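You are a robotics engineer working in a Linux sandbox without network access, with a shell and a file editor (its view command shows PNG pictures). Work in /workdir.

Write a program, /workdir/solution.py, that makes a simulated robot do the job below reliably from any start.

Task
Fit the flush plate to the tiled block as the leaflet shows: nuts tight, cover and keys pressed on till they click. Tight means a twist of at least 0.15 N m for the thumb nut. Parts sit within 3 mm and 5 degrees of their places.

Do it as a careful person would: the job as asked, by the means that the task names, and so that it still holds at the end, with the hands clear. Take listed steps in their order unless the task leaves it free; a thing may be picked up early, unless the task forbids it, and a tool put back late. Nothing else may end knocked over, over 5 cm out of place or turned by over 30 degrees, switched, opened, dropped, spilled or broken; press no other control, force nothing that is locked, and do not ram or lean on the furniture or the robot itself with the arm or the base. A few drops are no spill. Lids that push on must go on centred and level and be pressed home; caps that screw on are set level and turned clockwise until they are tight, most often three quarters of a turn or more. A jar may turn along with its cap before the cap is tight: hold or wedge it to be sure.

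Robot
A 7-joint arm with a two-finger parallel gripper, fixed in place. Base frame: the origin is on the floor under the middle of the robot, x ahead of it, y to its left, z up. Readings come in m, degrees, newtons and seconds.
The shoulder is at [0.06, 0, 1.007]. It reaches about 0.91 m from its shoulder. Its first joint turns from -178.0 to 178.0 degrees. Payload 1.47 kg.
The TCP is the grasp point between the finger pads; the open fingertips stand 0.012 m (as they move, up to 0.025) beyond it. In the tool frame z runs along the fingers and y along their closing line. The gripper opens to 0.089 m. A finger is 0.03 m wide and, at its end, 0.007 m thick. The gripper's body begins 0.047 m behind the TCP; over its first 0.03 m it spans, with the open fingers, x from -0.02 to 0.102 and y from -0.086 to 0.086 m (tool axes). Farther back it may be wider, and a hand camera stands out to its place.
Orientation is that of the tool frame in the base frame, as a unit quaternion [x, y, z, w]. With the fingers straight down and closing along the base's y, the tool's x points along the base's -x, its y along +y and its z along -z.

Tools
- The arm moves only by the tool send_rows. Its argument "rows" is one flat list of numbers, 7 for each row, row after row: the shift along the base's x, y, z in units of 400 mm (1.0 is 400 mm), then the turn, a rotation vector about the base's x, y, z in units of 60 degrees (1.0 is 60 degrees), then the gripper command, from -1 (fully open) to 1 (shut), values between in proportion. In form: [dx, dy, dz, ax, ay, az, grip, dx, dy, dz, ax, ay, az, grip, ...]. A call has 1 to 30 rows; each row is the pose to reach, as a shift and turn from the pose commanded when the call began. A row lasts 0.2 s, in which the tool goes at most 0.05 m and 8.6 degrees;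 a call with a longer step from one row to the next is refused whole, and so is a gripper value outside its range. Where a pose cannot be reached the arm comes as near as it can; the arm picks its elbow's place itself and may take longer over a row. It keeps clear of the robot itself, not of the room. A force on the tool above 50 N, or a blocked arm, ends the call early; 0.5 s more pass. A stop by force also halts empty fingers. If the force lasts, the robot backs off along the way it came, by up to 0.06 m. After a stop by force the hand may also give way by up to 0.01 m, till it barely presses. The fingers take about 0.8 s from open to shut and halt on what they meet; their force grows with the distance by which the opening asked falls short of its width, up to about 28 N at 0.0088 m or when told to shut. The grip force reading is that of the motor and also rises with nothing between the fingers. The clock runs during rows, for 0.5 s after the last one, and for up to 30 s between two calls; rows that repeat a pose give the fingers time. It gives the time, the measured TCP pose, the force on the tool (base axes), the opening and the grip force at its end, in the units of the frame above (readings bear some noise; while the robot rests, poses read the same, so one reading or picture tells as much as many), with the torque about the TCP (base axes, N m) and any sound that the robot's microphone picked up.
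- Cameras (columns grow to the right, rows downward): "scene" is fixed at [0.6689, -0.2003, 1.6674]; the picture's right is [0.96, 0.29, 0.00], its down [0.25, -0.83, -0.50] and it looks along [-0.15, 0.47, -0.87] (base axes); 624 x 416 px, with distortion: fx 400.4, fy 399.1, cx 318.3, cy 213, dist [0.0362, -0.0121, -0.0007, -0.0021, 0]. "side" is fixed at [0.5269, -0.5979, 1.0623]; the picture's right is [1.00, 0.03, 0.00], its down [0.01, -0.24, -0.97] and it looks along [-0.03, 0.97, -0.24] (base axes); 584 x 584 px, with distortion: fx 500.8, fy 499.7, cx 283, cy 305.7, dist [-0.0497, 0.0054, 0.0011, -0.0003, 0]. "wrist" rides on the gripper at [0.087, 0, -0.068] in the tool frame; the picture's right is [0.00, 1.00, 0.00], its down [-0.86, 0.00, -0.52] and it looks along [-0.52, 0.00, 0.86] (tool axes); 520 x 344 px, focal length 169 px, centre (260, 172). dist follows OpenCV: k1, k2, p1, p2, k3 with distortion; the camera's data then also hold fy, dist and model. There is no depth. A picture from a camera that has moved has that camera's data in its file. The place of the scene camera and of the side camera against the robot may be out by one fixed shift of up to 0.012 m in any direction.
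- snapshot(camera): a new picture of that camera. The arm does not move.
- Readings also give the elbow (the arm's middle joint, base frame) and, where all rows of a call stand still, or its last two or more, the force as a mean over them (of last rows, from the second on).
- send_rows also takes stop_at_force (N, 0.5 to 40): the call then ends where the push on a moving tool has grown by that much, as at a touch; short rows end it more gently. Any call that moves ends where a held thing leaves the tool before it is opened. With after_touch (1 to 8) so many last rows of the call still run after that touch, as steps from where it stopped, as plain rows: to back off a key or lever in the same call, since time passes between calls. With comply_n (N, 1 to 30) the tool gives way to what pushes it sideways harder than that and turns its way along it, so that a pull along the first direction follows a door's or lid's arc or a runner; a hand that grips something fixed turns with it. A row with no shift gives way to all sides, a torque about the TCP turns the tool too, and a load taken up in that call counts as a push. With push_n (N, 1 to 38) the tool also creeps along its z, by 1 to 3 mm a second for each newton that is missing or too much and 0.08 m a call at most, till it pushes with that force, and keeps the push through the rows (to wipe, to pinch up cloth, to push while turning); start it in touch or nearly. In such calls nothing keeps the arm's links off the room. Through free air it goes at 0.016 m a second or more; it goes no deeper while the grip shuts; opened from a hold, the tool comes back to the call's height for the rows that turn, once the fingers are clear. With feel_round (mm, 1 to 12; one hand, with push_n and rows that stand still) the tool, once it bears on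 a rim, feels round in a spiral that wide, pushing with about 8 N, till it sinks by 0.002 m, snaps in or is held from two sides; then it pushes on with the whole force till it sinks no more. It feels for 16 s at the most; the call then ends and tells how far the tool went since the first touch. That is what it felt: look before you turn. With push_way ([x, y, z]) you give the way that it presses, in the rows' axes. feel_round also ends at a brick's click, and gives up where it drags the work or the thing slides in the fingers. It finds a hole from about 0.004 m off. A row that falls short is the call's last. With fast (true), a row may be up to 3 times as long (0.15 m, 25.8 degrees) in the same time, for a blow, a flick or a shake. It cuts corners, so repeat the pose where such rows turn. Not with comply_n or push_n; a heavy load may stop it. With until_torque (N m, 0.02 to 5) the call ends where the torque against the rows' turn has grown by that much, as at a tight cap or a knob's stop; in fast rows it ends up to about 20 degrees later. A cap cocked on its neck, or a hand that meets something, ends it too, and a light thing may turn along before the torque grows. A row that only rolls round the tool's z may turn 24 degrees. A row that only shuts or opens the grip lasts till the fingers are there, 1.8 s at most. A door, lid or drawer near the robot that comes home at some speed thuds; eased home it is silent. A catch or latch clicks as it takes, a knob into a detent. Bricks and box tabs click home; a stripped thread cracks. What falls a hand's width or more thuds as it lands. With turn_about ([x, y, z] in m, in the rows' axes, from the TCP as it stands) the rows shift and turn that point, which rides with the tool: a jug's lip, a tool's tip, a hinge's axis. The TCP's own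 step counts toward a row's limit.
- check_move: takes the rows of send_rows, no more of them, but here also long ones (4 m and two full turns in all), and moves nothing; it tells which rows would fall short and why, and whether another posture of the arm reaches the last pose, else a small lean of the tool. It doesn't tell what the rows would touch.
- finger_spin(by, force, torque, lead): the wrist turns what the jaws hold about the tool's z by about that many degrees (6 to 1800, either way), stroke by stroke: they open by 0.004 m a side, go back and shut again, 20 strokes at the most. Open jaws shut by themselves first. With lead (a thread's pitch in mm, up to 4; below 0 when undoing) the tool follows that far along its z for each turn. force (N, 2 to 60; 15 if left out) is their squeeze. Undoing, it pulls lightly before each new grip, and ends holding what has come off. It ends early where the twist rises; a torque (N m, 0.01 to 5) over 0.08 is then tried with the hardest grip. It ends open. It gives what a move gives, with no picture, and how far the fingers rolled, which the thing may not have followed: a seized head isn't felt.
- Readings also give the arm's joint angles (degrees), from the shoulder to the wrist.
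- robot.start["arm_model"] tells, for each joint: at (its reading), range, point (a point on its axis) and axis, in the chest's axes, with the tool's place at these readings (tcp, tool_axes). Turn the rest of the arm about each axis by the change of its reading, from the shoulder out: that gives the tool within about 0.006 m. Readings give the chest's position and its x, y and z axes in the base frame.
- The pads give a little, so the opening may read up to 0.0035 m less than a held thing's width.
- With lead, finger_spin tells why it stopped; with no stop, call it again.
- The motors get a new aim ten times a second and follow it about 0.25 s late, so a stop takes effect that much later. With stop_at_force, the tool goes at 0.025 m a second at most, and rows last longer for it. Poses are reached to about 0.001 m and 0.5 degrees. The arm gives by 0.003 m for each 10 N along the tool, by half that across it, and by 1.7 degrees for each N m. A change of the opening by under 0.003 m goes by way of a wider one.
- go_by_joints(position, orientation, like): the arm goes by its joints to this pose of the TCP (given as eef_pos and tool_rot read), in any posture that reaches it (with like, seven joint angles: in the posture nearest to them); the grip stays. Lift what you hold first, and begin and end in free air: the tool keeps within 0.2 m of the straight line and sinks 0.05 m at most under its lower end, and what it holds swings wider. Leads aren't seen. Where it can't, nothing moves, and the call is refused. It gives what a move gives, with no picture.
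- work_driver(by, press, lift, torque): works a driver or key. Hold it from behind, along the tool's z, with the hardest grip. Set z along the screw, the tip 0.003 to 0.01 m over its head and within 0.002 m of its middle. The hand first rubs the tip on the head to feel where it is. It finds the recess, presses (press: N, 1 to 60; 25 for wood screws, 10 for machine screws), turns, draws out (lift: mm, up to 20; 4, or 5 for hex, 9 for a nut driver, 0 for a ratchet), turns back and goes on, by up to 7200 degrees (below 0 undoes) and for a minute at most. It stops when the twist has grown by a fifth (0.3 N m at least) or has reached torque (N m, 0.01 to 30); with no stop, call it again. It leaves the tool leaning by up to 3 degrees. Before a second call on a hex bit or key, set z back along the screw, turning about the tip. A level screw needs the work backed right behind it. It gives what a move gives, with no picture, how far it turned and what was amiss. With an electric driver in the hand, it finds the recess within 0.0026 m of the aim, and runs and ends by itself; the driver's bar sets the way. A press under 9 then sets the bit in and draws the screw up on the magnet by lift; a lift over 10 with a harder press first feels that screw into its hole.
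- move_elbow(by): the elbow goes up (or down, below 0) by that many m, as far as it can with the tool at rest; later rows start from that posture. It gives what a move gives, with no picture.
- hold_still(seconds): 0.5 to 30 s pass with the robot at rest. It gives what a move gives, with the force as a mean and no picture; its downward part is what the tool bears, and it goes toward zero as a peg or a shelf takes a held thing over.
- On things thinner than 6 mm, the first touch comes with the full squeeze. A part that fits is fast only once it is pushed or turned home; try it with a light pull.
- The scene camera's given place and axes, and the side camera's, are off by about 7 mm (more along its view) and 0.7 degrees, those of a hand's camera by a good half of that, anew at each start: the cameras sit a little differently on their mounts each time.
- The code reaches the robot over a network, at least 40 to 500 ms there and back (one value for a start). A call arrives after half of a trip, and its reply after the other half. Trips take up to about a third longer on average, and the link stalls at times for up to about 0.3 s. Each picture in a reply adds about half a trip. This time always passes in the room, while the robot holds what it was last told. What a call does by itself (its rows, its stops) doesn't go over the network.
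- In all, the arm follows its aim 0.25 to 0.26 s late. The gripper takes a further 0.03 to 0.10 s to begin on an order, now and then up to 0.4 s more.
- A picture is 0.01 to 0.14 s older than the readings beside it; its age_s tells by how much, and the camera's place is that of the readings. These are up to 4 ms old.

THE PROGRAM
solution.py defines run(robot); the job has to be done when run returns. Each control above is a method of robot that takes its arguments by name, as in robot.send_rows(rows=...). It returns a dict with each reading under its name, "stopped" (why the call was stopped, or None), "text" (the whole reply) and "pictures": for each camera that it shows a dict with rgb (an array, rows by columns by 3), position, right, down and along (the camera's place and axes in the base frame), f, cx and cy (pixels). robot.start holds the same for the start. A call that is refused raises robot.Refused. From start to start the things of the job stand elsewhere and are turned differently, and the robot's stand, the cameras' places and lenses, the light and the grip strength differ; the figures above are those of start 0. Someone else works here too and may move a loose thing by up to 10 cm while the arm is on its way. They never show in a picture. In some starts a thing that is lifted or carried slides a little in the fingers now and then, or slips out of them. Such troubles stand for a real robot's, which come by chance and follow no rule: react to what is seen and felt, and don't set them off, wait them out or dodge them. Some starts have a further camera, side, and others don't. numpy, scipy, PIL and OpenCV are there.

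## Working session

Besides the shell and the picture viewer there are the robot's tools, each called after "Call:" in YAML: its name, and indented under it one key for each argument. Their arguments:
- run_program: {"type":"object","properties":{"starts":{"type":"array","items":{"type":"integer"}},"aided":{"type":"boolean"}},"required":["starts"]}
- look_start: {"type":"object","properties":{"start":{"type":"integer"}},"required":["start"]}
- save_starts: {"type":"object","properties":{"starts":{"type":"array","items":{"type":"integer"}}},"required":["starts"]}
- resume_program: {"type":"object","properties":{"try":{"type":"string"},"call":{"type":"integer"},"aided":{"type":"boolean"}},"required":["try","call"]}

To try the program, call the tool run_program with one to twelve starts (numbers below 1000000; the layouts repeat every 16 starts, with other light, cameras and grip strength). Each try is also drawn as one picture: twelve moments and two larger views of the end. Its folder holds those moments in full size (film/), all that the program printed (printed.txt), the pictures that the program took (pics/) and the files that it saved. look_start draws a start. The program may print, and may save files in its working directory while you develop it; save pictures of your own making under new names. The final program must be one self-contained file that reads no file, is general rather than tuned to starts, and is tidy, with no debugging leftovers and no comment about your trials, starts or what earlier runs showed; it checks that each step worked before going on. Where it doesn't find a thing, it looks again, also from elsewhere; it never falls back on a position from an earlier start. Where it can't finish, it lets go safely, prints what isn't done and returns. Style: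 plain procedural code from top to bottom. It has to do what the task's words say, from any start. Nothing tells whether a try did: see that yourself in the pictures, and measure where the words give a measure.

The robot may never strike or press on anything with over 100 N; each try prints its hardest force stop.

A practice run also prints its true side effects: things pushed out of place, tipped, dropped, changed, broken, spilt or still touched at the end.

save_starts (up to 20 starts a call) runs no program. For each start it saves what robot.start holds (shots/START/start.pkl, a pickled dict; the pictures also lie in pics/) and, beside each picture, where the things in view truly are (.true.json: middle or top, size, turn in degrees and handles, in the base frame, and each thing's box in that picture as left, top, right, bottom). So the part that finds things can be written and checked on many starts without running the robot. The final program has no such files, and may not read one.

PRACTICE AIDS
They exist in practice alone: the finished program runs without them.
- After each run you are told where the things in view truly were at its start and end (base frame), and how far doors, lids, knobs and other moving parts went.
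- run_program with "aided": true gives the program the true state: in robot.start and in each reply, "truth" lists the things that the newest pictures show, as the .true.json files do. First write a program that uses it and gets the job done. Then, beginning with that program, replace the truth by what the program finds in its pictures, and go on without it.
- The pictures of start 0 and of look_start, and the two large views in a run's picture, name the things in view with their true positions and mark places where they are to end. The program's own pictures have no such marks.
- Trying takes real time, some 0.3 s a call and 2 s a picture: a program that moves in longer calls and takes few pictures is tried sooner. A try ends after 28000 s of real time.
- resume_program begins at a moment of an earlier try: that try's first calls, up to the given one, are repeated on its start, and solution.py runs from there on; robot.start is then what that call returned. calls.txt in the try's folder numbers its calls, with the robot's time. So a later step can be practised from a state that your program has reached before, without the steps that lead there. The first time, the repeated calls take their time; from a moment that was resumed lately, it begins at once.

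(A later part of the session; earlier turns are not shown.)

```bash
cd /workdir; sed -n 621,1200p solution.py
```

```text
    return None


def stretch(T):
    """How far the wrist is from the shoulder, at the least, with the tool at T."""
    x, y, z = apply(inv(T), SHOULDER)
    return np.hypot(np.hypot(x, y) - WRIST[0], z + WRIST[1])


def within_reach(T):
    """The pose T, drawn toward the robot as far as needed to keep the arm from being stretched."""
    for _ in range(3):
        T = shifted(T, *(min(LONGEST_STRETCH - stretch(T), 0) * unit(T[:2, 3] - SHOULDER[:2])))
    return T


def posture_for(T):
    """Joint angles with the elbow up and the wrist unwound that reach T with room to spare, or None."""
    outward = azimuth(T[:3, 3])
    low, high = np.array(state["arm"]["range"]).T
    for bend in (50.0, -40.0) if stretch(T) < LONGEST_STRETCH else ():
        joints = solve_joints(T, np.array([outward, 25, 0, 110, 0, bend, -wrap(hand_angles(T)[0] - outward)]))
        if joints is not None and (joints > low + 15).all() and (joints < high - 15).all() and abs(joints[4]) < 80:
            wrist = arm_at(joints)[1][5]
            if 190 < np.linalg.norm(wrist - SHOULDER) < LONGEST_STRETCH and wrist[2] > TABLE_HEIGHT + 85:
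                return joints
    return None


def pose_over(target, distance):
    """A pose within reach from which the wrist camera looks down on target."""
    for pitch, outward in itertools.product((31, 15, 0, 45, -15), (0, -60, 60, -120)):
        T = camera_on(target, distance, azimuth(target), pitch)
        T = shifted(T, *(outward * unit(target[:2] - SHOULDER[:2])), target[2] + distance - (T @ MOUNT)[2, 3])
        if posture_for(T) is not None:
            return T
    raise Trouble("a place is out of the camera's reach")


def go_by_joints(T, like):
    """Goes to T in a posture like the given one; by rows, with the elbow raised, if that is refused."""
    position = (T[:3, 3] - np.mean(state["offsets"], 0)) / 1000
    try:
        reply = note(state["robot"].go_by_joints(position=position.tolist(), like=[float(angle) for angle in like],
                                                 orientation=Rotation.from_matrix(T[:3, :3]).as_quat().tolist()), T)
    except state["robot"].Refused:
        if abs(like[2] - state["reply"]["joint angles"][2]) > 20:
            note(state["robot"].move_elbow(by=0.2))
        return go(T, within=1.5)
    if reply["stopped"]:
        raise Trouble("the arm was stopped (%s)" % reply["stopped"])


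def go_upright(T):
    """Goes by the joints to a pose high over the table, in the posture with the elbow up."""
    like = posture_for(T)
    go_by_joints(T, state["reply"]["joint angles"] if like is None else like)


def go_exactly(T):
    """A last short move through free air, which the joints make more exactly than rows do."""
    if gap(state["tool"], T)[1] > 5:
        go(T)
    for _ in range(2):
        go_by_joints(T, state["reply"]["joint angles"])
        miss = (state["tool"] - T)[:3, 3]
        if np.linalg.norm(miss[:2]) < 0.4:
            break
        T = shifted(T, *(-0.7 * miss[:2]))


def push(force, seconds=1.0, **options):
    """Presses straight down with that force."""
    send([state["aim"]] * round(5 * seconds), push_n=force, push_way=[0, 0, -1], **options)


# ---------------------------------------------------------------- finding the block and the parts

def block_candidates(view, plane, reach, step):
    top = OUTLINES["block"][OUTLINES["block"][:, 2] == 0]
    return search_outline(view, top, plane, reach, step, range(0, 180, 3), 3)


def confirm_block(guess):
    """Looks down on a likely place of the block; gives its pose and the view if it is there."""
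    go_upright(pose_over(guess[:3, 3], 270))
    view = snapshot()
    for _, T in block_candidates(view, pose(*guess[:3, 3]), (260, 260), 2.5):
        for turned in (T, T @ pose(yaw=180)):
            T, quality = fit_outline([view], OUTLINES["block"], turned, (8, 8, 8, 0, 0, 3), (5, 3, 2, 1.5))
            red, blue = (colour_at(view, T, ring(x, -85, 0, 2, 0)[:, :3]) for x in (-26, 26))
            if quality > 0.45 and red[0] / red[2] > 1.8 * blue[0] / blue[2]:
                return T, view
    return None


def find_block():
    """Tries the places that the first pictures suggest, then looks all round the robot."""
    plane = pose(350, 0, TABLE_HEIGHT + BLOCK_HEIGHT)
    views = [make_view(picture, state["opening"] if name == "wrist" else None)
             for name, picture in state["robot"].start["pictures"].items()]
    for direction in (None, 0, 50, -50, 100, -100):
        if direction is not None:
            go_upright(pose_over(apply(pose(*SHOULDER, direction), (500, 0, -250)), 400))
            views = [snapshot()]
        guesses = sorted((found for view in views for found in block_candidates(view, plane, (700, 900), 4)),
                         key=lambda found: -found[0])
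        for _, guess in [g for g in guesses if 250 < np.linalg.norm(g[1][:2, 3] - SHOULDER[:2]) < 760][:2]:
            found = confirm_block(guess)
            if found:
                return found
    raise Trouble("the tiled block was not found")


def measure_block():
    """Finds the block, and from several views of it the wrist camera's true seat on the hand."""
    block, first = find_block()
    outward = azimuth(block[:3, 3])
    views = [first]
    for x, distance, yaw, pitch in ((-70, 160, 0, 18), (70, 160, 0, 18), (0, 160, -75, 0), (0, 170, 0, -12), (0, 160, 75, 0)):
        go(camera_on(apply(block, (x, -10, 0)), distance, outward + yaw, pitch))
        views.append(snapshot())
    block, quality = fit_outline(views, OUTLINES["block"], block, (8, 8, 8, 0, 0, 3), (10, 8, 6, 4, 3, 2, 1.5, 1.5), mount=1)
    if quality < 0.55:
        raise Trouble("the views of the block do not agree")
    grey = np.mean([colour_at(view, block, rectangle(-110, 110, -68, 75, 0, 0, 10)[:, :3]) for view in views], 0)
    state.update(block=block, calibrated=True, table=block[2, 3] - BLOCK_HEIGHT, grey=grey)
    return quality


def poses_of(kind):
    return [thing["pose"] for thing in state["things"] if thing["kind"] == kind and thing["pose"] is not None]


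def floor_at(position, kind):
    """The height of what a thing of this kind lies on at this place."""
    larger = list(HEIGHTS)[:min(list(HEIGHTS).index(kind), 5)]
    supports = [(state["block"], "block")][:len(larger)] + [(T, other) for other in larger for T in poses_of(other)]
    tops = [state["table"]]
    for T, other in supports:
        x, y, _ = apply(inv(T), position)
        tops += [T[2, 3] + top for x0, x1, y0, y1, _, top in BOXES[other]
                 if x0 < x < x1 and y0 < y < y1 and min(x1 - x0, y1 - y0) > 21]
    return max(tops)


def hard_to_find():
    """Whether the part that is next has been sought in vain more than once, so that a fainter sign of it must do."""
    return state["searches"] > 1


def looks_like(view, kind, T):
    """Whether the colours at this pose are those of that kind of thing."""
    def colour(points):
        return colour_at(view, T, points[:, :3]) / state["grey"]

    if overturned(kind, T) and (kind != "nut" or lean(T) < 135):
        face, outline, _ = upper_face(kind, T)
        top, body = (colour(apply(face, points[:, :3])) for points in (ring(0, 0, 0, 3, 0), 0.7 * outline))
        if kind == "nut":
            return top.max() < min(1.11 * top.min(), 1.1)
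        dimmest = 1.3 if kind == "rocker" else 0.7 if hard_to_find() else 1.05
        return max(0.85 * body.max(), dimmest) < top.max() < 1.35 * top.min()
    if kind == "nut":
        top, around = colour(ring(0, 0, -11 * (lean(T) > 90), 7.5, 0)), colour(ring(0, 0, -5, 21, 0))
        return top.max() < 1.35 * top.min() and top.mean() < 1.6 and abs(around - top).max() > 0.12
    if kind == "rocker" or kind.endswith("key"):
        y = -10.5 if kind == "rocker" else 0
        body, dot = colour(line((0, 14, 0), (0, 28, 0), 0)), colour(ring(0, y, 0, 2, 0))
        marked = dot.mean() < 0.9 * body.mean() if kind == "rocker" else dot.max() < min(1.2 * dot.min(), 0.8 * body.mean())
        return marked and body.max() < 1.35 * body.min() and body.mean() > 1.1
    if kind == "holder":
        top = colour(rectangle(-12, 12, -6, 6, 0, 0))
        return top[0] > 1.12 * top[2]
    return True


def search_part(view, outline, plane, reach, turn, count):
    """Searches for an outline within reach of a plane's origin and up to that turn either way."""
    size = np.linalg.norm(outline[:, :2], axis=1).max()
    step = max(1.5, reach / 140, size / 45)
    angles = np.arange(-turn, turn, min(10, 150 * step / size))
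    return search_outline(view, outline, plane, (reach + size,) * 2, step, angles, count)


def spot(view, kind, middle, reach, floor):
    """Things of this kind that lie flat within reach of middle in the view, each with its merit."""
    if kind.endswith("rod"):
        return spot_rods([view], kind, middle, reach)
    found, eye = [], view["camera"][:3, 3]
    for score, T in search_part(tinted(view, kind), OUTLINES[kind], pose(*middle[:2], floor + HEIGHTS[kind]), reach, SYMMETRY[kind] / 2, 4):
        if score < 0.4:
            break
        T[:3, 3] += (T[:3, 3] - eye) * (floor_at(T[:3, 3], kind) + HEIGHTS[kind] - T[2, 3]) / (T[2, 3] - eye[2])
        fits = [fit_thing([view], kind, start, (4, 4, 0.3, 0, 0, 0 if kind == "nut" else 6), axes=pose(*T[:3, 3]))
                for start in ([T, T @ pose(yaw=180)] if kind in ("cover", "rocker") else [T])]
        T, quality = max(fits, key=lambda fit: fit[1])
        if score + quality > 1.3 and looks_like(view, kind, T):
            found.append(((score + quality) / 2, T))
    return found


def rod_guesses(eye, point, kind):
    """The ways in which a rod that is seen toward a point may hang in a hole, stand on its head, lie or lean."""
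    def on_ray(z):
        return eye + (point - eye) * (z - eye[2]) / (point[2] - eye[2])

    def beside_ray(place):
        return np.linalg.norm(on_ray(place[2]) - place)

    holes = [P @ pose(side * x, 0, 7, roll=-90) for other, x in HOLES.items() for P in poses_of(other) for side in (-1, 1)]
    holes = [T for T in holes if beside_ray(T[:3, 3]) < 8]
    floors = {round(floor_at(on_ray(z + 7) + (x, y, 0), kind), 1) for z in state["table"] + np.arange(0, 80, 5)
              for x, y in ((0, 0), (12, 0), (-12, 0), (0, 12), (0, -12))}
    ways = [(yaw, slope) for yaw in range(0, 360, 12) for slope in (0, 20)] + [(0, 90)] * (not holes)
    guesses = [pose(*on_ray(floor + 7 + 8 * np.sin(np.radians(slope))), yaw, 0, slope) @ pose(y=-8)
               for floor in floors for yaw, slope in ways]
    return holes + [T for T in guesses if any(abs(floor_at(apply(T, (x, 0, 0)), kind) + 7 - T[2, 3]) < 1 for x in (0, -6, 6))]


def spot_rods(views, kind, middle, reach):
    """Like spot, for the rods: they are known by their colour, however they lie or stand."""
    def merit(T, quality):
        return quality - abs(T[2, 1]) / 12 / len(views)

    plane = pose(*middle[:2], state["table"] + 15)
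    flat, points, seen = flatten(tinted(views[0], kind), plane, (reach + 30,) * 2, 1.5)
    count, patches = cv2.connectedComponents(((flat[..., 0] > 20) & seen).astype(np.uint8))
    found = []
    for patch in (points[patches == number] for number in range(1, count)):
        place = apply(plane, patch.mean(0))
        x, y, _ = apply(inv(state["block"]), place)
        if 40 < len(patch) < 900 and (abs(x) > 250 or y < 165):
            guesses = sorted(rod_guesses(views[0]["camera"][:3, 3], place, kind),
                             key=lambda T: -merit(T, np.mean([overlap(view, kind, T) for view in views])))
            slack = (4, 4, 0.3, 3, 1, 10) if len(views) == 1 else (4, 4, 2, 10, 4, 10)
            fits = [fit_thing(views, kind, T, slack, axes=pose(*T[:3, 3], heading(T[:, 0]))) for T in guesses[:4]]
            found += [(merit(T, quality), T) for T, quality in fits if quality > 0.75]
    return found


def resting(kind, T, boxes):
    """The pose in which a thing comes to rest on the boxes if it is let down at the level pose T."""
    under = np.vstack([box_points((x0 + 2, x1 - 2, y0 + 2, y1 - 2, z0, z0), 5) for x0, x1, y0, y1, z0, _ in BOXES[kind]])
    frames, low, high = boxes
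    foot = np.einsum("bij,nj->nbi", frames[:, :3, :2], apply(T, under)[:, :2]) + frames[:, :3, 3]
    ends = (np.array([low, high])[:, None] - foot) / (frames[:, :3, 2] + 1e-9)
    bottom, top = ends.min(0).max(2), ends.max(0).min(2)
    needed = np.where(bottom < top, top, 0).max(1) - under[:, 2]
    z, *slopes = linprog([1, 0, 0], -np.c_[np.ones(len(under)), under[:, :2]], -needed, bounds=[(0, None)] + [(-0.6, 0.6)] * 2).x
    return pose(*T[:2, 3], z, heading(T[:, 0]), *(np.degrees(np.arctan(slopes)) * (-1, 1)))


def can_lie(kind, T, boxes):
    """Whether a thing at T would neither float nor be sunk into the boxes. A key that is hard to find may lean on them."""
    points, leeway = apply(T, surface(kind)), 16 if kind.endswith("key") and hard_to_find() else 4
    if kind.endswith("key") and clearance(np.array([[*points[:, :2].mean(0), points[:, 2].max() - 8]]), boxes) < 0:
        return False
    return kind in LARGE or clearance(points + (0, 0, 5), boxes) > -leeway and clearance(points - (0, 0, 5), boxes) < 1


def spot_fallen(views, thing, middle):
    """Like spot, for a thing that may have come down on others, aslant or overturned."""
    kind, boxes = thing["kind"], obstacles(thing)
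    if kind.endswith("rod"):
        return spot_rods(views, kind, middle, 220)
    view, spacing, found = tinted(views[0], kind), 25 if kind in LARGE else 15, []
    rests = [resting(kind, pose(middle[0] + x, middle[1] + y, 0, yaw), boxes) for yaw in range(0, SYMMETRY[kind], 30)
             for x, y in itertools.product(range(-100, 101, spacing), repeat=2)]
    rests = [T for T in rests if T[2, 3] < state["table"] + 100]
    levels = {6 * round(T[2, 3] / 6) - HEIGHTS[kind] for T in rests if lean(T) < 5}
    for lie in [(0, 0)] + LIES.get(kind, []):
        face, outline, height = upper_face(kind, pose(0, 0, 0, 0, *lie))
        turn = 90 if any(lie) else SYMMETRY[kind] / 2
        guesses = [one for level in levels for one in search_part(view, outline, pose(*middle[:2], level + height), 130, turn, 8)
                   if can_lie(kind, one[1] @ inv(face), boxes)]
        if height == HEIGHTS[kind]:
            guesses += [one for T in rests if lean(T) >= 5 for one in search_part(view, outline, T, spacing / 2 + 5, min(16, turn), 1)]
        guesses = (top for _, top in sorted(guesses, key=lambda guess: -guess[0]) if not is_another(thing, top @ inv(face)))
        for top in itertools.islice(guesses, 24):
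            T, quality = fit_thing(views, kind, top @ inv(face), (4, 4, 6, 6, 6, 4), (6, 4, 3, 2, 1.5, 1.5), top)
            if quality > 0.6 and looks_like(views[0], kind, T):
                if not overturned(kind, T):
                    found.append((quality, T))
                elif quality > (0.75 if kind == "nut" else 0.88) and can_lie(kind, T, boxes):
                    found.append((quality - 0.15, T))
    return found


def spot_boards(views):
    """The places where green felt fills a board's outline, each with its merit."""
    plane = state["block"] @ pose(z=BOARD_HEIGHT - BLOCK_HEIGHT)
    flats, points, seen = map(np.array, zip(*[flatten(tinted(view, "board"), plane, (640, 360), 4) for view in views]))
    green = ((flats[..., 0] > 35) & seen).sum(0) / np.maximum(seen.sum(0), 1)
    offsets = 4 * (np.arange(-56, 57) + 1j * np.arange(-56, 57)[:, None])
    scores = {}
    for angle in range(0, 180, 2):
        local = offsets * np.exp(-1j * np.radians(angle))
        outside = np.maximum(abs(local.real) - 128, abs(local.imag) - 135.5)
        scores[angle] = correlate(green, (outside < 0) - 3.0 * (abs(outside - 13) < 11)) / (outside < 0).sum()
    fits = [fit_thing(views, "board", shifted(T, z=HEIGHTS["board"] - BOARD_HEIGHT), (3, 3, 0.1, 0, 0, 2))
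            for score, T in best_poses(scores, plane, points[0], 2, 220) if score > 0.3]
    return [(quality, T) for T, quality in fits if quality > 0.4]


def is_another(thing, T):
    """Whether most of the thing at T would be where its twin or a small part is known to be."""
    points = apply(T, surface(thing["kind"]))
    for other in state["things"]:
        twin = other["kind"] == thing["kind"]
        if other is not thing and other["pose"] is not None and (twin or other["kind"] in LIES):
            box, local = np.array(BOXES[other["kind"]][0]), apply(inv(other["pose"]), points)
            if ((local > box[::2] - 3) & (local < box[1::2] + (3, 3, 25 if twin else 3))).all(1).mean() > 0.5:
                return True
    return False


def assign(things, found):
    """Gives each of the things one of the poses found, the best first."""
    for thing in things:
        thing["pose"] = None
    for thing in things:
        thing["pose"] = next((T for _, T in sorted(found, key=lambda one: -one[0]) if not is_another(thing, T)), None)


def look_down(place, height):
    """A picture from that height over the table, with the hand empty."""
    T = pose_over(np.r_[place[:2], state["table"]], height)
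    state["grip"] = FULL_OPENING
    if gap(state["aim"], T)[0] > 15:
        travel(T)
    return snapshot()


def spot_all(views, middles):
    """Finds all loose things in the views, the larger first. Boards and holder are then settled."""
    for kind in HEIGHTS:
        things = [thing for thing in state["things"] if thing["kind"] == kind and not thing["settled"]]
        if things:
            assign(things, spot_boards(views) if kind == "board" else
                   [one for view, middle in zip(views, middles) for one in spot(view, kind, middle, 280, state["table"] + 3)])
        for thing in things:
            thing["settled"] = kind not in SEATS and thing["pose"] is not None


def survey():
    """Looks down on the table from place to place till all that is loose is found."""
    views, middles = [], []
    for places in SURVEYS:
        for x, y in places:
            middles.append(apply(state["block"], (x, y, -BLOCK_HEIGHT)))
            views.append(look_down(middles[-1], 280))
        spot_all(views, middles)
        if all(thing["pose"] is not None for thing in state["things"]):
            return


def follow_others(views, thing):
    """Notes it where the views show that other loose things have been pushed a little."""
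    for other in state["things"]:
        kind, before = other["kind"], other["pose"]
        if other is not thing and before is not None and not (other["settled"] and kind in SEATS):
            if fit_thing(views, kind, before, (0.5,) * 6, (1.5, 1.5))[1] < 0.45:
                T, quality = fit_thing(views, kind, before, (6, 6, 0.1, 0, 0, 4), (10, 6, 4, 3, 2, 1.5), pose(*before[:3, 3]))
                if quality > 0.75 and not is_another(other, T):
                    other["pose"] = T


def find_near(thing):
    """Looks down on where the thing should be and follows it if it is off; gives the view, or None."""
    kind = thing["kind"]
    for _ in range(3):
        before = thing["pose"]
        if before is None:
            return None
        middle = before[:3, 3]
        view = look_down(middle, 225)
        follow_others([view], thing)
        found = spot(view, kind, middle, 130, floor_at(middle, kind))
        if kind == "nut" and lean(before) > 135:
            found = [(merit, T @ NUT_FLIP) for merit, T in found]
        if overturned(kind, before):
            T, quality = fit_thing([view], kind, before, (3, 3, 0.3, 1, 1, 6), (6, 4, 3, 2, 1.5, 1.5), pose(*middle))
        else:
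            T, quality = fit_thing([view], kind, before, (1, 1, 0.3, 0.3, 0.3, 1), (2, 1.5, 1.5))
        if quality > (0.45 if hard_to_find() else 0.6) and looks_like(view, kind, T):
            found.append((quality + (0 if overturned(kind, T) else 0.1), T))
        assign([thing], [(merit - gap(T, before)[0] / 400, T) for merit, T in found])
        if thing["pose"] is not None and gap(thing["pose"], before)[0] < 40:
            return view
    return None


def find_fallen(thing, place):
    """Looks at a place from above and aslant for the thing, however it lies; gives a view, or None.

    After each search that was in vain, it looks from elsewhere.
    """
    count = state["searches"]
    place = apply(pose(*place, 100 * count), (45 * min(count, 1), 0, 0))
    views = [look_down(place, 270)]
    T = camera_on(np.r_[place[:2], state["table"] + 25], 260, azimuth(place) + (50, -50, 85, -85)[count % 4], 0)
    if posture_for(T) is not None:
        travel(T)
    views.append(snapshot())
    assign([thing], spot_fallen(views, thing, place))
    return find_near(thing)


def locate(thing):
    """Finds the thing: where it should be, or along the way that it was carried if it fell; else anywhere."""
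    places = thing.pop("way", [])
    view = None
    if not places and thing["pose"] is not None:
        places = [thing["pose"][:3, 3]]
        view = find_near(thing)
    for place in places:
        view = view or find_fallen(thing, place)
    if view is None:
        survey()
        view = find_near(thing) or find_fallen(thing, state["block"][:3, 3])
    if view is None:
        thing["way"] = places
        state["searches"] += 1
        raise Trouble("the %s was not found" % thing["kind"])
    return view


def share_in_sight(T, thing, view=None):
    """How much of the thing the wrist camera can see with the tool at T; given a view, past the fingers too."""
    points = apply(thing["pose"], surface(thing["kind"]))
    clear = in_sight((T @ MOUNT)[:3, 3], points, thing["kind"])
    return (clear & visible(view, project(view, points)) if view else clear).mean()


def look_across(thing):
    """A slanting picture of a rod from its side, which tells its height and its slope."""
    middle = apply(thing["pose"], (0, 10, 0))
    options = []
    for yaw, pitch in itertools.product(range(-120, 121, 15), (0, 12)):
        T = camera_on(middle, 185, azimuth(middle) + yaw, pitch)
        if posture_for(T) is not None:
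            across = np.linalg.norm(np.cross(T[:3, 1], thing["pose"][:3, 0]))
            options.append((share_in_sight(T, thing) ** 2 * (0.5 + across) - abs(yaw) / 500 - pitch / 60, T))
    if options:
        travel(max(options, key=lambda option: option[0])[1])
    return snapshot()


def recheck_block():
    """Measures the block again, by its cover once that is on. If it has moved, the fitted parts have moved with it."""
    fitted = [thing for thing in state["things"] if thing["settled"] and thing["kind"] in SEATS]
    kind, before = next((("cover", thing["pose"]) for thing in fitted if thing["kind"] == "cover"), ("block", state["block"]))
    view = look_down(before[:3, 3], 300)
    T, quality = fit_thing([view], kind, before, (5, 5, 0.1, 0, 0, 3), (6, 4, 3, 2, 1.5, 1.5))
    if quality < 0.35:
        T, quality = find_block()[0], 1
    if quality > fit_thing([view], kind, before, (0.01,) * 6, (1.5, 1.5))[1] + 0.25:
        move = pose(*T[:2, 3], before[2, 3], heading(T[:, 0])) @ inv(before)
        state["block"] = move @ state["block"]
        for thing in fitted:
            thing["pose"] = move @ thing["pose"]


# ---------------------------------------------------------------- planning a grip

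TIGHT = 25.0  # the cost of a grip at which the hand may brush what lies beside the part


@functools.cache
def hand_points(opening):
    """Points on the fingers, the gripper's body, the camera and the wrist, in the tool's frame."""
    tip = finger_length(opening)
    profile = ((0, 7), (5, 7.7), (10, 8.3), (16, 9), (23, 10), (31, 11), (39, 12), (46, 19), (53, 26), (60, 33))
    fingers = [(x, side * (opening / 2 + y), tip - s) for side in (-1, 1) for x in range(-15, 16, 5)
               for s, outer in profile for y in (0, outer)]
    span = opening / 2 + 42
    boxes = [(-25, 27, -span, span, -77, -45), (-38, 38, -55, 55, -150, -70), (-57, 0, -35, 35, -123, -83),
             (27, 76, -50, 50, -100, -58), (76, 112, -50, 50, -110, -74), (-48, 48, -48, 48, -300, -150)]
    return np.vstack([fingers] + [box_points(box, 25) for box in boxes])


def obstacles(but=None):
    """All known boxes in the room: their frames' inverses, their low and their high corners."""
    block = state["block"]
    placed = [(block, box) for box in BOXES["block"] + [(-900, 900, -400, 500, -90, -BLOCK_HEIGHT)]]
    placed.append((block @ pose(0, 165, -BLOCK_HEIGHT, roll=-20), (-230, 250, 0, 200, -50, 285)))
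    placed += [(thing["pose"], box) for thing in state["things"] if thing is not but and thing["pose"] is not None
               for box in BOXES[thing["kind"]]]
    corners = np.array([box for _, box in placed], float)
    return np.array([inv(T) for T, _ in placed]), corners[:, ::2], corners[:, 1::2]


def clearance(points, boxes):
    """The least distance of the points from the boxes. Room above a box counts four times."""
    frames, low, high = boxes
    local = np.einsum("bij,nj->nbi", frames[:, :3, :3], points[points[:, 2] < state["table"] + 290], optimize=True)
    outside = np.maximum(low - frames[:, :3, 3] - local, local + frames[:, :3, 3] - high)
    outside *= np.where(abs(frames[:, :3, 2]) > 0.9, 4, 1)
    return (np.linalg.norm(np.maximum(outside, 0), axis=2) + np.minimum(outside.max(2), 0)).min(initial=99)


def grip_at(x, y, z, low, yaw, pitch, width, cost=0.0):
    """A grip in the part's frame: the pads centre on (x, y, z), and reach down to the height low."""
    p, depth = np.radians(abs(pitch)), z - low
    back = depth * np.tan(p)
    ahead = min(depth / max(np.tan(p), 1e-6), 30 / np.cos(p) - back)
    side = 1 if pitch >= 0 else -1
    corner = apply(pose(x, y, low, yaw), (-side * (ahead - back) / 2, 0, 0))
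    T = hand((0, 0, 0), yaw, pitch)
    return {"pose": shifted(T, *(corner - apply(T, (-15 * side, 0, finger_length(width))))), "width": width,
            "cost": cost + abs(pitch) / 8}


@functools.cache
def fitting_grips(kind):
    """The ways to hold a part so that it can be fitted."""
    pitches = (0, 10, -10, 18, -18)
    if kind == "rocker":
        return [grip_at(0, y, z, low, yaw, pitch, 16, abs(y + 9) / 10 + z / 1.5 + 3.4) for yaw in (90, -90) for pitch in pitches
                for y in (-9, -13) for z, low in ((-5, -13), (-1, -6))]
    if kind == "guide plate":
        return [grip_at(0, 0, 8, 1.6, yaw, pitch, 10) for yaw in (90, -90) for pitch in pitches]
    if kind == "frame":
        return [grip_at(0, y, 8, 1.6, yaw, pitch, 12) for y in (-49, 49) for yaw in (0, 180) for pitch in pitches]
    if kind == "cover":
        return [grip_at(3.1, 0, -4, -9, yaw, pitch, 11.8) for yaw in (90, -90) for pitch in pitches]
    if kind == "nut":
        return [grip_at(0, 0, -3, -9, yaw, 0, 24) for yaw in range(0, 360, 15)]
    if kind.endswith("key"):
        across = 51 if kind == "large key" else 37
        return [grip_at(0, 0, -2, -6, yaw, 0, 64 if yaw % 180 == 0 else across, 1) for yaw in (0, 90, 180, -90)]
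    lying = [grip_at(0, -5 if pitch > -20 else 0, 0, -5.5, -90, pitch, 14, abs(pitch + 18) / 4) for pitch in (-12, -18, -24, -30)]
    hanging = [grip_at(0, 0, 3, -3, yaw, 0, 14) for yaw in range(0, 360, 45)]
    return lying + [dict(grip, pose=pose(roll=90) @ grip["pose"]) for grip in hanging]


def pinch(x, y, z):
    """For points in tool axes about the fingertips: their middle and width between the pads, and how unsafe that hold is."""
    inner, outer = (abs(x) < 12.5) & (z < -2.6), (abs(x) < 16.5) & (z < 0.3)
    low, high = y[inner].min(), y[inner].max()
    width = np.ptp(y[outer])
    sides = [np.c_[x, z][inner & near] for near in (y < low + 0.4, y > high - 0.4)]
    first, last = np.max([side.min(0) for side in sides], 0), np.min([side.max(0) for side in sides], 0)
    wedge, skew = width - (high - low), np.linalg.norm(np.maximum(first - last, 0)) / width
    return (y[outer].min() + y[outer].max()) / 2, width, 5 * wedge + 14 * skew + ((first[0] + last[0]) / 12) ** 2


def moving_grips(thing, leans, depths):
    """The ways to get hold of a small part as it lies, with the hand at these pitches and rolls."""
    T = thing["pose"]
    points, grips = surface(thing["kind"]) @ T[:3, :3].T, []
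    along = heading((T @ upper_face(thing["kind"], T)[0] if overturned(thing["kind"], T) else T)[:, 0])
    yaws = np.r_[along + np.arange(0, 360, 15), heading(state["block"][:, 0]) + np.arange(0, 360, 90)]
    for yaw, (pitch, roll) in itertools.product(yaws, leans):
        axes = hand(T[:3, 3], yaw, pitch, roll)
        x, y, z = (points @ axes[:3, :3]).T
        for aside, depth in itertools.product(np.arange(x.min() - 8, x.max() + 9, 3), depths):
            tip = z[abs(x - aside) < 12.5].min() + depth
            middle, width, risk = pinch(x - aside, y, z - tip)
            if 5 < width < 76 and risk < 24:
                grips.append({"pose": inv(T) @ axes @ pose(aside, middle, tip - finger_length(width)), "width": round(width),
                              "cost": risk + 30 / depth + width / 9 + abs(pitch) / 8 + abs(roll) / 2.5 + abs(aside) / 12})
    return grips


def fingers_down(T):
    _, pitch, roll = hand_angles(T)
    return -40 < pitch < 80 and abs(roll) < 40


def posture_cost(T, width, gaps, boxes):
    """How awkward it is to have the hand at T, and the best of these gaps between pad and part."""
    turned = abs(wrap(hand_angles(T)[0] - azimuth(T[:3, 3])))
    costs = [(np.inf, 0)]
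    for spare in gaps if turned < 160 and stretch(T) < LONGEST_STRETCH and fingers_down(T) else ():
        room = clearance(apply(T, hand_points(width + 2 * spare)), boxes)
        if room < -1:
            break
        costs.append(((12 / min(room, 6) if room > 1 else TIGHT + 15 * (1 - room)) + 6 / spare + (turned / 90) ** 2, spare))
```

```bash
cd /workdir; sed -n 1201,1790p solution.py
```

```text
    return min(costs)


def usable(thing, start, grips):
    """The best of the grips for which the hand has room and reach. Those like a failed one cost more."""
    def cost(grip):
        gaps = [gap(grip["pose"], failed) for failed in thing["failed"]]
        return grip["cost"] + 8 * sum(distance < 8 and angle < 20 for distance, angle in gaps)

    boxes, found, roomy = obstacles(thing), [], 0
    for grip in sorted(grips, key=cost):
        T = start @ grip["pose"]
        there, spare = posture_cost(T, grip["width"], (2.5, 4, 6), boxes)
        if there < np.inf and posture_for(T) is not None:
            found.append(dict(grip, cost=cost(grip) + there, spare=spare))
            roomy += there < TIGHT
            if roomy == 60:
                break
    return sorted(found, key=lambda grip: grip["cost"])[:60]


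def plan_move(thing, grips, goals):
    """The best of the grips together with a goal that the thing can be brought to, or None."""
    boxes = obstacles(thing)
    options = [dict(grip, goal=goal, cost=grip["cost"] + extra + posture_cost(goal @ grip["pose"], grip["width"], (2,), boxes)[0])
               for grip in grips for goal, extra in goals]
    for option in sorted(options, key=lambda option: option["cost"]):
        if option["cost"] < np.inf and posture_for(option["goal"] @ option["pose"]) is not None:
            return option
    return None


def plan_fitting(thing, start, goals):
    return plan_move(thing, usable(thing, start, fitting_grips(thing["kind"])), goals)


def free_spots(thing):
    """Free places on the boards where the thing can be set down, the roomiest first."""
    spots = []
    for board in poses_of("board"):
        for x, y in itertools.product(range(-90, 91, 20), range(-100, 101, 20)):
            place = apply(board, (x, y, 0))
            reach = np.linalg.norm(place[:2] - SHOULDER[:2])
            if 330 < reach < 640:
                room = min(free_radius(place, thing), 90)
                spots.append((abs(reach - 470) / 15 + np.linalg.norm(place - state["block"][:3, 3]) / 40 - room, place))
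    return [place for _, place in sorted(spots, key=lambda spot: spot[0])]


def free_radius(place, but):
    """How far it is from a place to the nearest thing that stands up from the boards."""
    others = [(state["block"], "block")] + [(thing["pose"], thing["kind"]) for thing in state["things"]
                                            if thing is not but and thing["pose"] is not None and thing["kind"] != "board"]
    return min(np.linalg.norm(np.maximum(0, np.maximum(box[:4:2] - local, local - box[1:4:2])))
               for T, kind in others for local in [apply(inv(T), place)[:2]] for box in np.array(BOXES[kind]))


def laid_at(place, kind, T, extra=np.zeros((0, 3))):
    """The pose of a thing that is turned like T and lies on a board at place, with extra points above it too."""
    low = (np.vstack([surface(kind), extra]) @ T[2, :3]).min()
    return shifted(T, *(np.r_[place[:2], state["table"] + BOARD_HEIGHT - low] - T[:3, 3]))


def any_grips(thing):
    """The usable grips by which the thing can be moved as it lies."""
    leans = ((0, 0), (18, 0), (-18, 0), (36, 0), (0, 7), (0, -7), (0, 15), (0, -15))
    kind = thing["kind"]
    return usable(thing, thing["pose"], fitting_grips(kind) if kind in LARGE else moving_grips(thing, leans, (3.5, 4.5, 5.5, 7, 11)))


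def plan_staging(thing, tilt, onward):
    """A move that leaves the thing so tilted on a free spot, or None; onward gives the cost of going on from a pose."""
    grips = any_grips(thing)
    for place in free_spots(thing)[:40:8] if grips else ():
        stops = [pose(yaw=yaw) @ tilt for yaw in azimuth(place) + np.arange(0, 360, 45)]
        stops = [(shifted(T, z=2), onward(T)) for T in (laid_at(place, thing["kind"], T) for T in stops)]
        plan = plan_move(thing, grips, [stop for stop in stops if stop[1] < np.inf])
        if plan:
            return plan
    return None


def plan_turning(thing):
    """A move that turns an overturned thing a quarter turn toward upright, or else makes room for that; or None."""
    kind, T = thing["kind"], thing["pose"]
    leans = ((-30, 0), (-30, 7), (-30, -7), (-22, 0), (0, 0))
    grips = []
    for grip in moving_grips(thing, leans, (5.5, 8, 11, 14, 17, 20)):
        for lie in [pose(pitch=90), pose(pitch=-90)] if lean(T) > 135 else [pose()]:
            if fingers_down(lie @ grip["pose"]) and abs(hand_angles(lie @ grip["pose"])[2]) < 5:
                end = laid_at((0, 0), kind, lie, apply(grip["pose"], hand_points(grip["width"])))
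                drop = end[2, 3] - laid_at((0, 0), kind, lie)[2, 3]
                grips += [dict(grip, end=shifted(end, z=1.5), cost=grip["cost"] + drop)] * int(drop < 9)
    here = usable(thing, T, grips)[:12]
    for place in free_spots(thing)[:40:8]:
        turns = [pose(*place[:2], 0, yaw) for yaw in azimuth(place) + np.arange(0, 360, 30)]
        plans = [plan_move(thing, [grip], [(turn @ grip["end"], 0) for turn in turns]) for grip in here]
        if any(plans):
            return min(filter(None, plans), key=lambda plan: plan["cost"])
    grips = sorted(grips, key=lambda grip: grip["cost"])[:60]
    return plan_staging(thing, T, lambda stop: min([grip["cost"] for grip in usable(thing, stop, grips)], default=np.inf))


def choose_plan(thing, goals):
    """A plan to fit the thing at once or, where that is too awkward, to move it to a free spot first."""
    def onward(stop):
        plan = plan_fitting(thing, laid_at(stop[:3, 3], kind, pose(yaw=heading(stop[:, 0]))), goals)
        return plan["cost"] if plan and plan["cost"] < cost - 10 else np.inf

    kind, T = thing["kind"], thing["pose"]
    direct, staging = plan_fitting(thing, T, goals), None
    cost = direct["cost"] if direct else np.inf
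    if cost > TIGHT + 8 and overturned(kind, T):
        staging = plan_turning(thing)
    elif cost > TIGHT + 8:
        slopes = Rotation.from_matrix(T[:3, :3]).as_euler("ZYX", degrees=True)[1:]
        staging = plan_staging(thing, pose(0, 0, 0, 0, *np.clip(slopes, -30, 30)), onward)
    if staging and staging["cost"] < cost + 20:
        return dict(staging, final=False)
    if direct:
        return dict(direct, final=True)
    raise Trouble("there is no way to grip the %s" % kind)


def lowest(T):
    """The height of the empty hand's lowest point with the tool at T."""
    return apply(T, hand_points(round(state["opening"])))[:, 2].min()


def carrying_heights(steps):
    """For each tool pose, the tool's height at which hand and held thing just clear all that is near."""
    held, seat = state["held"]
    block = state["block"]
    placed = [(block, "block")] + [(thing["pose"], thing["kind"]) for thing in state["things"]
                                   if thing is not held and thing["pose"] is not None]
    corners = np.array([apply(inv(block) @ T, box_points(box, 999)) for T, kind in placed for box in BOXES[kind]])
    low, high = corners.min(1), corners.max(1)
    load, heights = np.vstack([hand_points(round(state["opening"])), apply(seat, surface(held["kind"]))]), []
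    for T in steps:
        points = apply(inv(block) @ T, load)
        near = ((points[:, None, :2] > low[:, :2] - 18) & (points[:, None, :2] < high[:, :2] + 18)).all(2)
        heights.append(T[2, 3] + 12 + (np.where(near, high[:, 2], -BLOCK_HEIGHT).max(1) - points[:, 2]).max())
    return maximum_filter1d(heights, 3)


def strained():
    """Whether the elbow or the wrist has strayed far from its middle."""
    joints = state["reply"]["joint angles"]
    return abs(joints[2]) > 35 or abs(joints[4]) > 55 or abs(joints[6]) > 150


def safe_level():
    """A height that is clear of everything on the table."""
    tops = [apply(thing["pose"], box_points(box, 300))[:, 2].max()
            for thing in state["things"] if thing["settled"] for box in BOXES[thing["kind"]]]
    return 16 + max([state["block"][2, 3] + 13] + tops)


def pass_over(T, within=12.0):
    """Goes up to the safe level, across, and down to T."""
    def raised(step):
        return within_reach(shifted(step, z=max(0, level - lowest(step))))

    here, level = state["aim"], safe_level()
    up, over = raised(here), raised(T)
    across = [raised(step) for step in path_through([over], 42, start=up)]
    go(*[up][:int(gap(up, here)[0] > 1)], *across, *[T][:int(gap(over, T)[0] > 1)], within=within)


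def carry(T, within=12.0):
    """Brings the held thing to T gently and low over the table, so that it would not fall far."""
    here = state["aim"]
    base = min(here[2, 3], T[2, 3])
    first, last = (shifted(end, z=base - end[2, 3]) for end in (here, T))
    steps = [first] + [within_reach(step) for step in path_through([last], 22, start=first)] + [last]
    heights = np.maximum(carrying_heights(steps), base)
    heights[:2] = np.maximum(heights[:2], here[2, 3])
    heights[-2:] = np.maximum(heights[-2:], T[2, 3])
    path = [shifted(step, z=height - base) for step, height in zip(steps, heights)] + [T]
    go(*[step for before, step in zip([here] + path, path) if step is T or max(gap(before, step)) > 0.5], within=within, stride=30)


def unwind():
    """Lifts the empty hand and brings the arm back into its easiest posture."""
    here, level = state["aim"], safe_level()
    go(shifted(here, z=max(1, level + 60 - lowest(here))))
    outward = unit(here[:2, 3] - SHOULDER[:2])
    reach = np.clip(np.linalg.norm(here[:2, 3] - SHOULDER[:2]), 380, 580)
    go_upright(hand((*SHOULDER[:2] + reach * outward, level + 100), heading(outward)))


def travel(T, within=12.0):
    """Goes to T over the things on the table. The hand tips onto its side only on the spot."""
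    if np.linalg.norm(T[:2, 3] - state["aim"][:2, 3]) < 8 and gap(state["aim"], T)[1] < 10:
        return go(T, within=within)
    move = carry if state["held"] else pass_over
    tipped = [P for P in (state["aim"], T) if hand_angles(P)[1] > 50]
    if len(tipped) == 1:
        move(hand(tipped[0][:3, 3] + (0, 0, 10 if state["held"] else 30), hand_angles(tipped[0])[0]))
    if strained() and not state["held"]:
        unwind()
    move(T, within)


# ---------------------------------------------------------------- taking and carrying

def least_match(kind):
    """The share of a part's outline that a picture must show where the part is thought to be."""
    return 0.55 if kind in LARGE else 0.4


def drawn_back(T, distance):
    """The tool pose that far above T, in a direction along the pads."""
    return shifted(T, *(distance * unit((0, 0, 1) - T[:3, 1] * T[2, 1])))


def hover(thing, plan):
    """Brings the open hand over the place where it is to grip; gives the last pose that is clear of all things."""
    state["grip"] = plan["width"] + 2 * plan["spare"]
    target, points, boxes = thing["pose"] @ plan["pose"], hand_points(state["grip"]), obstacles(thing)
    clear = next((d for d in range(16, 80, 6) if clearance(apply(drawn_back(target, d - 5), points), boxes) > 3), 80)
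    travel(drawn_back(target, clear + 12), within=3)
    return drawn_back(target, clear)


def refit(thing, views):
    """Measures the thing in all the views. Where the newest one does not show it, it is to be sought once more."""
    kind = thing["kind"]
    if kind.endswith("rod"):
        quality, T = max(spot_rods(views, kind, thing["pose"][:3, 3], 30), key=lambda one: one[0], default=(0, thing["pose"]))
        rest = floor_at(T[:3, 3], kind) + HEIGHTS[kind]
        T = shifted(T, z=(rest - T[2, 3]) * (abs(rest - T[2, 3]) < 2.5))
    else:
        slack = (3, 3, 2, 2, 2, 0 if kind == "nut" else 3)
        T, quality = fit_thing(views, kind, thing["pose"], slack, (8, 5, 3, 2, 1.5, 1.5))
        quality = min(quality, fit_thing(views[-1:], kind, T, (0.01,) * 6, (1.5, 1.5))[1])
    if quality >= least_match(kind):
        thing["pose"] = T if lean(T) > (5.5 if kind.endswith("rod") else 4) else pose(*T[:3, 3], heading(T[:, 0]))
    elif all(gap(thing["pose"], missed)[0] > 4 for missed in thing["missed"]):
        thing["missed"].append(thing["pose"])
        raise Trouble("the %s is not where it was" % kind)


def close_on(plan):
    """Shuts the fingers hard on a part that is to be fitted; step by step and lightly on one held by an edge."""
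    width = 0 if plan["final"] or plan["width"] < 8 else plan["width"]
    set_opening(max(0, width - 5))
    while state["grip"] > 0 and state["opening"] < state["grip"] + 4:
        set_opening(max(0, state["opening"] - 5))


def take(thing, view, goals):
    """Measures the thing from further sides and grips it; gives the plan that it follows."""
    kind, views = thing["kind"], [view]
    if kind.endswith("rod"):
        views.append(look_across(thing))
        follow_others(views, thing)
        refit(thing, views)
    hover(thing, choose_plan(thing, goals))
    views.append(snapshot())
    if share_in_sight(state["tool"], thing, views[-1]) > 0.4:
        refit(thing, views)
    plan = choose_plan(thing, goals)
    thing["failed"].append(plan["pose"])
    go_exactly(hover(thing, plan))
    target = thing["pose"] @ plan["pose"]
    feel_to(target, 5)
    if state["tool"][2, 3] > target[2, 3] + 1:
        feel_to(target, 4)
    if gap(state["tool"], target)[0] > 3:
        raise Trouble("the fingers met something beside the %s" % kind)
    close_on(plan)
    if not (plan["width"] - 4 if plan["final"] else 3.5) < state["opening"] < plan["width"] + (2.5 if plan["final"] else 5):
        raise Trouble("the fingers did not close on the %s" % kind)
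    seat = inv(plan["pose"])
    x, _, z = (inv(state["tool"]) @ thing["pose"] - seat)[:3, 3]
    state.update(held=(thing, shifted(seat, x, 0, z)), width=state["opening"], taken_at=state["tool"])
    if plan["final"] and not kind.endswith("rod") and see_hold()[1] < least_match(kind):
        raise Trouble("the fingers do not hold the %s as planned" % kind)
    if plan["final"]:
        thing["failed"].pop()
    return plan


def held_pose():
    return state["tool"] @ state["held"][1]


def tool_for(T):
    """The tool pose that puts the held thing at T."""
    return T @ inv(state["held"][1])


def still_gripped():
    return state["opening"] > state["width"] - 3


def check_grip():
    if not still_gripped():
        raise Trouble("the %s slipped out of the fingers" % state["held"][0]["kind"])


def see_hold():
    """The held thing's pose in the tool's frame as a new picture shows it, and how well it matches."""
    thing, seat = state["held"]
    view = snapshot()
    axes = view["tool"] @ pose(*seat[:3, 3])
    slack = (1, 0.3, 2, 0.3, 3, 0.3)
    fits = []
    for slide in (0, 4, 8, -4):
        T, quality = fit_thing([view], thing["kind"], view["tool"] @ pose(z=slide) @ seat, slack, (6, 4, 3, 2, 1.5, 1.5), axes)
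        fits.append((quality - gap(T, view["tool"] @ seat)[0] / 40, quality, T))
        if fits[-1][0] > 0.7:
            break
    _, quality, T = max(fits, key=lambda fit: fit[0])
    return inv(view["tool"]) @ T, quality


def check_hold():
    """Makes sure that the thing is still in the fingers, and notes it if it has slid there."""
    thing, seat = state["held"]
    kind = thing["kind"]
    check_grip()
    seen, quality = see_hold()
    if quality < least_match(kind):
        raise Trouble("the %s has moved too far in the fingers" % kind)
    across = np.linalg.norm(np.cross((seen - seat)[:3, 3], unit(seat[:3, 3] - MOUNT[:3, 3])))
    if across > 0.8 or gap(seen, seat)[1] > (1 if kind in LARGE else 3):
        state["held"] = thing, seen


def lift(height=14.0):
    go(shifted(state["aim"], z=height), stride=7)


def let_go(spare=3.0):
    state["held"][0]["pose"] = held_pose()
    state["held"] = None
    set_opening(state["width"] + 2 * spare)
    go_by_joints(shifted(state["tool"], z=12), state["reply"]["joint angles"])
    go(shifted(state["aim"], z=14))


def set_down(tool, place):
    """Lowers the held thing till it touches near that tool pose, and leaves it lying at place."""
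    thing = state["held"][0]
    if max(gap(state["tool"], tool)) > 3:
        lift()
        travel(shifted(tool, z=20), within=3)
        feel_to(shifted(tool, z=-4), 3)
    let_go()
    thing["pose"] = place


def recover(thing):
    """After a mishap: frees the hand, and puts what it still holds back where it lay."""
    note(state["robot"].hold_still(seconds=0.5))
    if state["held"] and still_gripped():
        set_down(state["taken_at"], thing["pose"])
    elif state["held"]:
        place, start = held_pose()[:3, 3], thing["pose"][:3, 3]
        state["held"] = None
        thing.update(pose=None, way=list(np.linspace(place, start, int(np.linalg.norm(place - start) / 150 + 1.7))))
        set_opening(state["width"])
        lift(25)
    else:
        set_opening(min(max(state["grip"], state["opening"] + 5), FULL_OPENING))
        lift(30)


# ---------------------------------------------------------------- fitting the parts

def fitted_pose(kind):
    """The measured pose of a fitted part, level and facing the same way as the block."""
    local = inv(state["block"]) @ poses_of(kind)[0]
    return state["block"] @ pose(local[0, 3], local[1, 3], 0, wrap(2 * heading(local[:, 0])) / 2)


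def seat_of(kind, x):
    """Where the part is to end."""
    base, y, z = SEATS[kind]
    return (state["block"] if base == "block" else fitted_pose(base)) @ pose(x, y, z, roll=-90 * kind.endswith("rod"))


def goals_for(kind, seat):
    """The poses at which the hand may leave the part, each with a cost."""
    if kind.endswith("rod"):
        return [(pose(*seat[:2, 3], seat[2, 3] + rise, azimuth(seat[:3, 3]) + 90 + yaw, 0, -90), abs(abs(yaw) - 85) / 10 + rise / 3)
                for yaw in (70, 85, 100, -70, -85, -100) for rise in (2, 16, 20, 24)]
    if kind == "nut":
        return [(seat @ pose(z=6, yaw=yaw), 0) for yaw in range(0, 360, 60)]
    return [(seat @ pose(yaw=yaw), 0) for yaw in range(0, 360, SYMMETRY[kind])]


def insert(kind, goal):
    """Lowers the held part into its place; where it catches, it lifts it, looks and feels again."""
    entry, enough = ENTRIES[kind]
    lift()
    travel(tool_for(shifted(goal, z=entry + 8)), within=3)
    for attempt in range(4):
        check_hold()
        go_exactly(tool_for(shifted(goal, z=entry + 1.5)))
        touched = feel_to(tool_for(shifted(goal, z=-1.5)), 5)
        check_grip()
        if kind == "nut" and not touched and not feel_to(tool_for(shifted(goal, z=-5)), 5) and still_gripped():
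            state["held"][0]["pose"] = state["held"][0]["pose"] @ NUT_FLIP
            raise Trouble("the nut is upside down, for its thread does not meet the stud's")
        if attempt and held_pose()[2, 3] - goal[2, 3] > enough:
            push(6, 0.4, feel_round=2 + attempt)
        check_grip()
        if held_pose()[2, 3] - goal[2, 3] <= enough:
            return
        go(tool_for(shifted(goal, z=entry + 6)), stride=5)
    raise Trouble("the %s does not go into its place" % kind)


def insert_rod(goal):
    """Lowers the held rod into its hole; where the tip lands beside the hole, it probes close by."""
    over = shifted(goal, z=state["block"][2, 3] + 41 - goal[2, 3])
    lift()
    travel(tool_for(shifted(over, z=6)), within=3)
    for along, across in ((0, 0), (2.5, 0), (-2.5, 0), (0, 2), (0, -2), (5, 0), (-5, 0)):
        aside = along * goal[:3, 2] + across * goal[:3, 0]
        go_exactly(tool_for(shifted(over, *aside)))
        feel_to(tool_for(shifted(goal, *aside + (0, 0, -1.5))), 3)
        check_grip()
        if held_pose()[2, 3] - state["block"][2, 3] < 33 or held_pose()[2, 3] < goal[2, 3] + 1:
            if along or across:
                feel_to(tool_for(shifted(goal, *aside / 2)), 3)
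            return
    raise Trouble("the rod does not go into its hole")


def press(point, force):
    """Presses on a point with the tips of the shut fingers."""
    T = hand(point + (0, 0, finger_length(0)), heading(state["block"][:, 1]))
    state["grip"] = 0
    travel(shifted(T, z=14), within=3)
    go_exactly(shifted(T, z=2.5))
    push(min(force, 4), 1.2)
    push(force)
    go(shifted(T, z=14), stride=7)


def clicked():
    return 2 * sum(sound in ("snap", "click") for sound in state["sounds"]) > len(state["sounds"])


def click_on(kind, seat):
    """Presses the part till it is heard to click."""
    for x, force in ((0, 6), (0, 10), (-12, 12), (12, 12), (0, 16)):
        if not clicked():
            press(apply(seat, (3.1 + 7 * x if kind == "cover" else x, 0, 0)), force + 4 * (kind == "cover"))
    if not clicked():
        raise Trouble("the %s does not click on" % kind)


def screw_down():
    """Turns the held nut down its stud till the twist has reached its mark twice in a row."""
    state["held"][0]["pose"] = held_pose()
    state["held"], tight = None, 0
    for _ in range(8):
        reply = note(state["robot"].finger_spin(by=90 if tight else 1440, force=15, torque=NUT_TORQUE, lead=1.0))
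        state["grip"] = 34
        if reply["stopped"] and "twist" not in reply["stopped"]:
            break
        tight = tight + 1 if reply["stopped"] and (abs(reply["fingers rolled"]) < 30 or not tight) else 0
        if tight == 2:
            return lift(25)
    raise Trouble("the nut does not get tight")


def misfit(thing, seat):
    """How far the part is from its seat: across, upward, and in its angle."""
    kind = thing["kind"]
    off = inv(seat) @ thing["pose"]
    shift = (thing["pose"] - seat)[:3, 3]
    if kind.endswith("rod"):
        angle = np.degrees(np.arccos(np.clip(off[1, 1], -1, 1)))
    else:
        half = SYMMETRY[kind] / 2
        angle = max(lean(off), abs((heading(off[:, 0]) + half) % (2 * half) - half))
    return np.linalg.norm(shift[:2]), shift[2], angle


def measure_fit(thing, seat):
    """Measures the part from two sides; tells whether it sits in its place."""
    kind = thing["kind"]
    views = [snapshot()]
    state["grip"] = FULL_OPENING
    travel(camera_on(seat[:3, 3], 150, azimuth(seat[:3, 3]) + 40, 20))
    views.append(snapshot())
    slack = (2, 4, 2, 0.5, 0, 0.5) if kind.endswith("rod") else (2, 2, 3, 3, 3, 0 if kind == "nut" else 2)
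    fits = [fit_thing(views, kind, start, slack, (5, 3, 2, 1.5, 1.5)) for start in (seat, thing["pose"])]
    thing["pose"], quality = max(fits, key=lambda fit: fit[1])
    across, up, angle = misfit(thing, seat)
    level = angle < (1.5 if kind in LARGE else 4.5)
    return quality > 0.5 and across < 2.2 and -3.5 < up < (3.5 if kind.endswith("rod") else 1.6) and level


def put_in(kind, goal, seat):
    """Brings the held part to its seat and leaves it there."""
    state["sounds"] = []
    if kind.endswith("rod"):
        insert_rod(goal)
    elif kind != "nut" or np.linalg.norm((held_pose() - seat)[:2, 3]) > 4:
        insert(kind, goal)
    if kind == "nut":
        return screw_down()
    if kind == "cover":
        push(10)
    let_go()


def fit_once(thing, seat):
    """One go at fitting the part; tells whether it then sits in its place."""
    kind, fell = thing["kind"], "way" in thing
    view = locate(thing)
    across, up, angle = misfit(thing, seat)
    if kind == "nut" or not fell or across > 2.5 or up > 6 or angle > 6:
        plan = take(thing, view, goals_for(kind, seat))
        if not plan["final"]:
            set_down(tool_for(plan["goal"]), laid_at(plan["goal"][:3, 3], kind, plan["goal"]))
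            thing["failed"] = []
            return False
        put_in(kind, plan["goal"], seat)
    if kind in CLICKING:
        click_on(kind, seat)
    return measure_fit(thing, seat)


def fit_part(kind, x):
    """Does one step of the leaflet, and tries again where something goes wrong."""
    loose = [thing for thing in state["things"] if thing["kind"] == kind and not thing["settled"]]
    thing = min(loose, key=lambda thing: np.inf if thing["pose"] is None else gap(thing["pose"], seat_of(kind, x))[0])
    reason, shaken = "the %s does not sit in its place" % kind, False
    state["searches"] = 0
    for attempt in range(20):
        try:
            if shaken:
                recover(thing)
                shaken = False
            if attempt % 2:
                recheck_block()
            seat = seat_of(kind, x)
            if fit_once(thing, seat):
                level = pose(*thing["pose"][:2, 3], seat[2, 3], heading(thing["pose"][:, 0]))
                return thing.update(settled=True, pose=seat if kind.endswith("rod") else level)
        except (Trouble, state["robot"].Refused) as trouble:
            reason, shaken = str(trouble), True
    raise Trouble(reason)


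# ---------------------------------------------------------------- the job

def set_up(robot):
    start = robot.start
    kinds = ["board", "board", "holder"] + [kind for kind, _ in STEPS]
    state.update(robot=robot, arm=start["arm_model"], chest=pose(*(1000 * np.array(start["chest position"]))), mount=MOUNT,
                 calibrated=False, grip=FULL_OPENING, offsets=[np.zeros(3)], held=None, sounds=[], searches=0,
                 things=[{"kind": kind, "pose": None, "settled": False, "failed": [], "missed": []} for kind in kinds])
    note(start)


def withdraw():
    """Puts down what the hand still holds, and leaves the empty hand high over the table."""
    try:
        if state["held"]:
            recover(state["held"][0])
        if state["calibrated"]:
            unwind()
    except (Trouble, state["robot"].Refused) as trouble:
        print("The hand could not be drawn back: %s." % trouble)


def run(robot):
    set_up(robot)
    left = list(STEPS)
    try:
        measure_block()
        survey()
        while left:
            fit_part(*left[0])
            del left[0]
        print("The flush plate is fitted.")
    except Exception as trouble:
        print("Stopped: %s. Not done: %s." % (trouble, ", ".join(kind for kind, _ in left)))
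    withdraw()
```

```bash
cd /workdir; cp solution.py dev/old5/tidy_045.py; md5sum solution.py
```

```text
339e05cac04ee65165b2b5d905946668  solution.py
```

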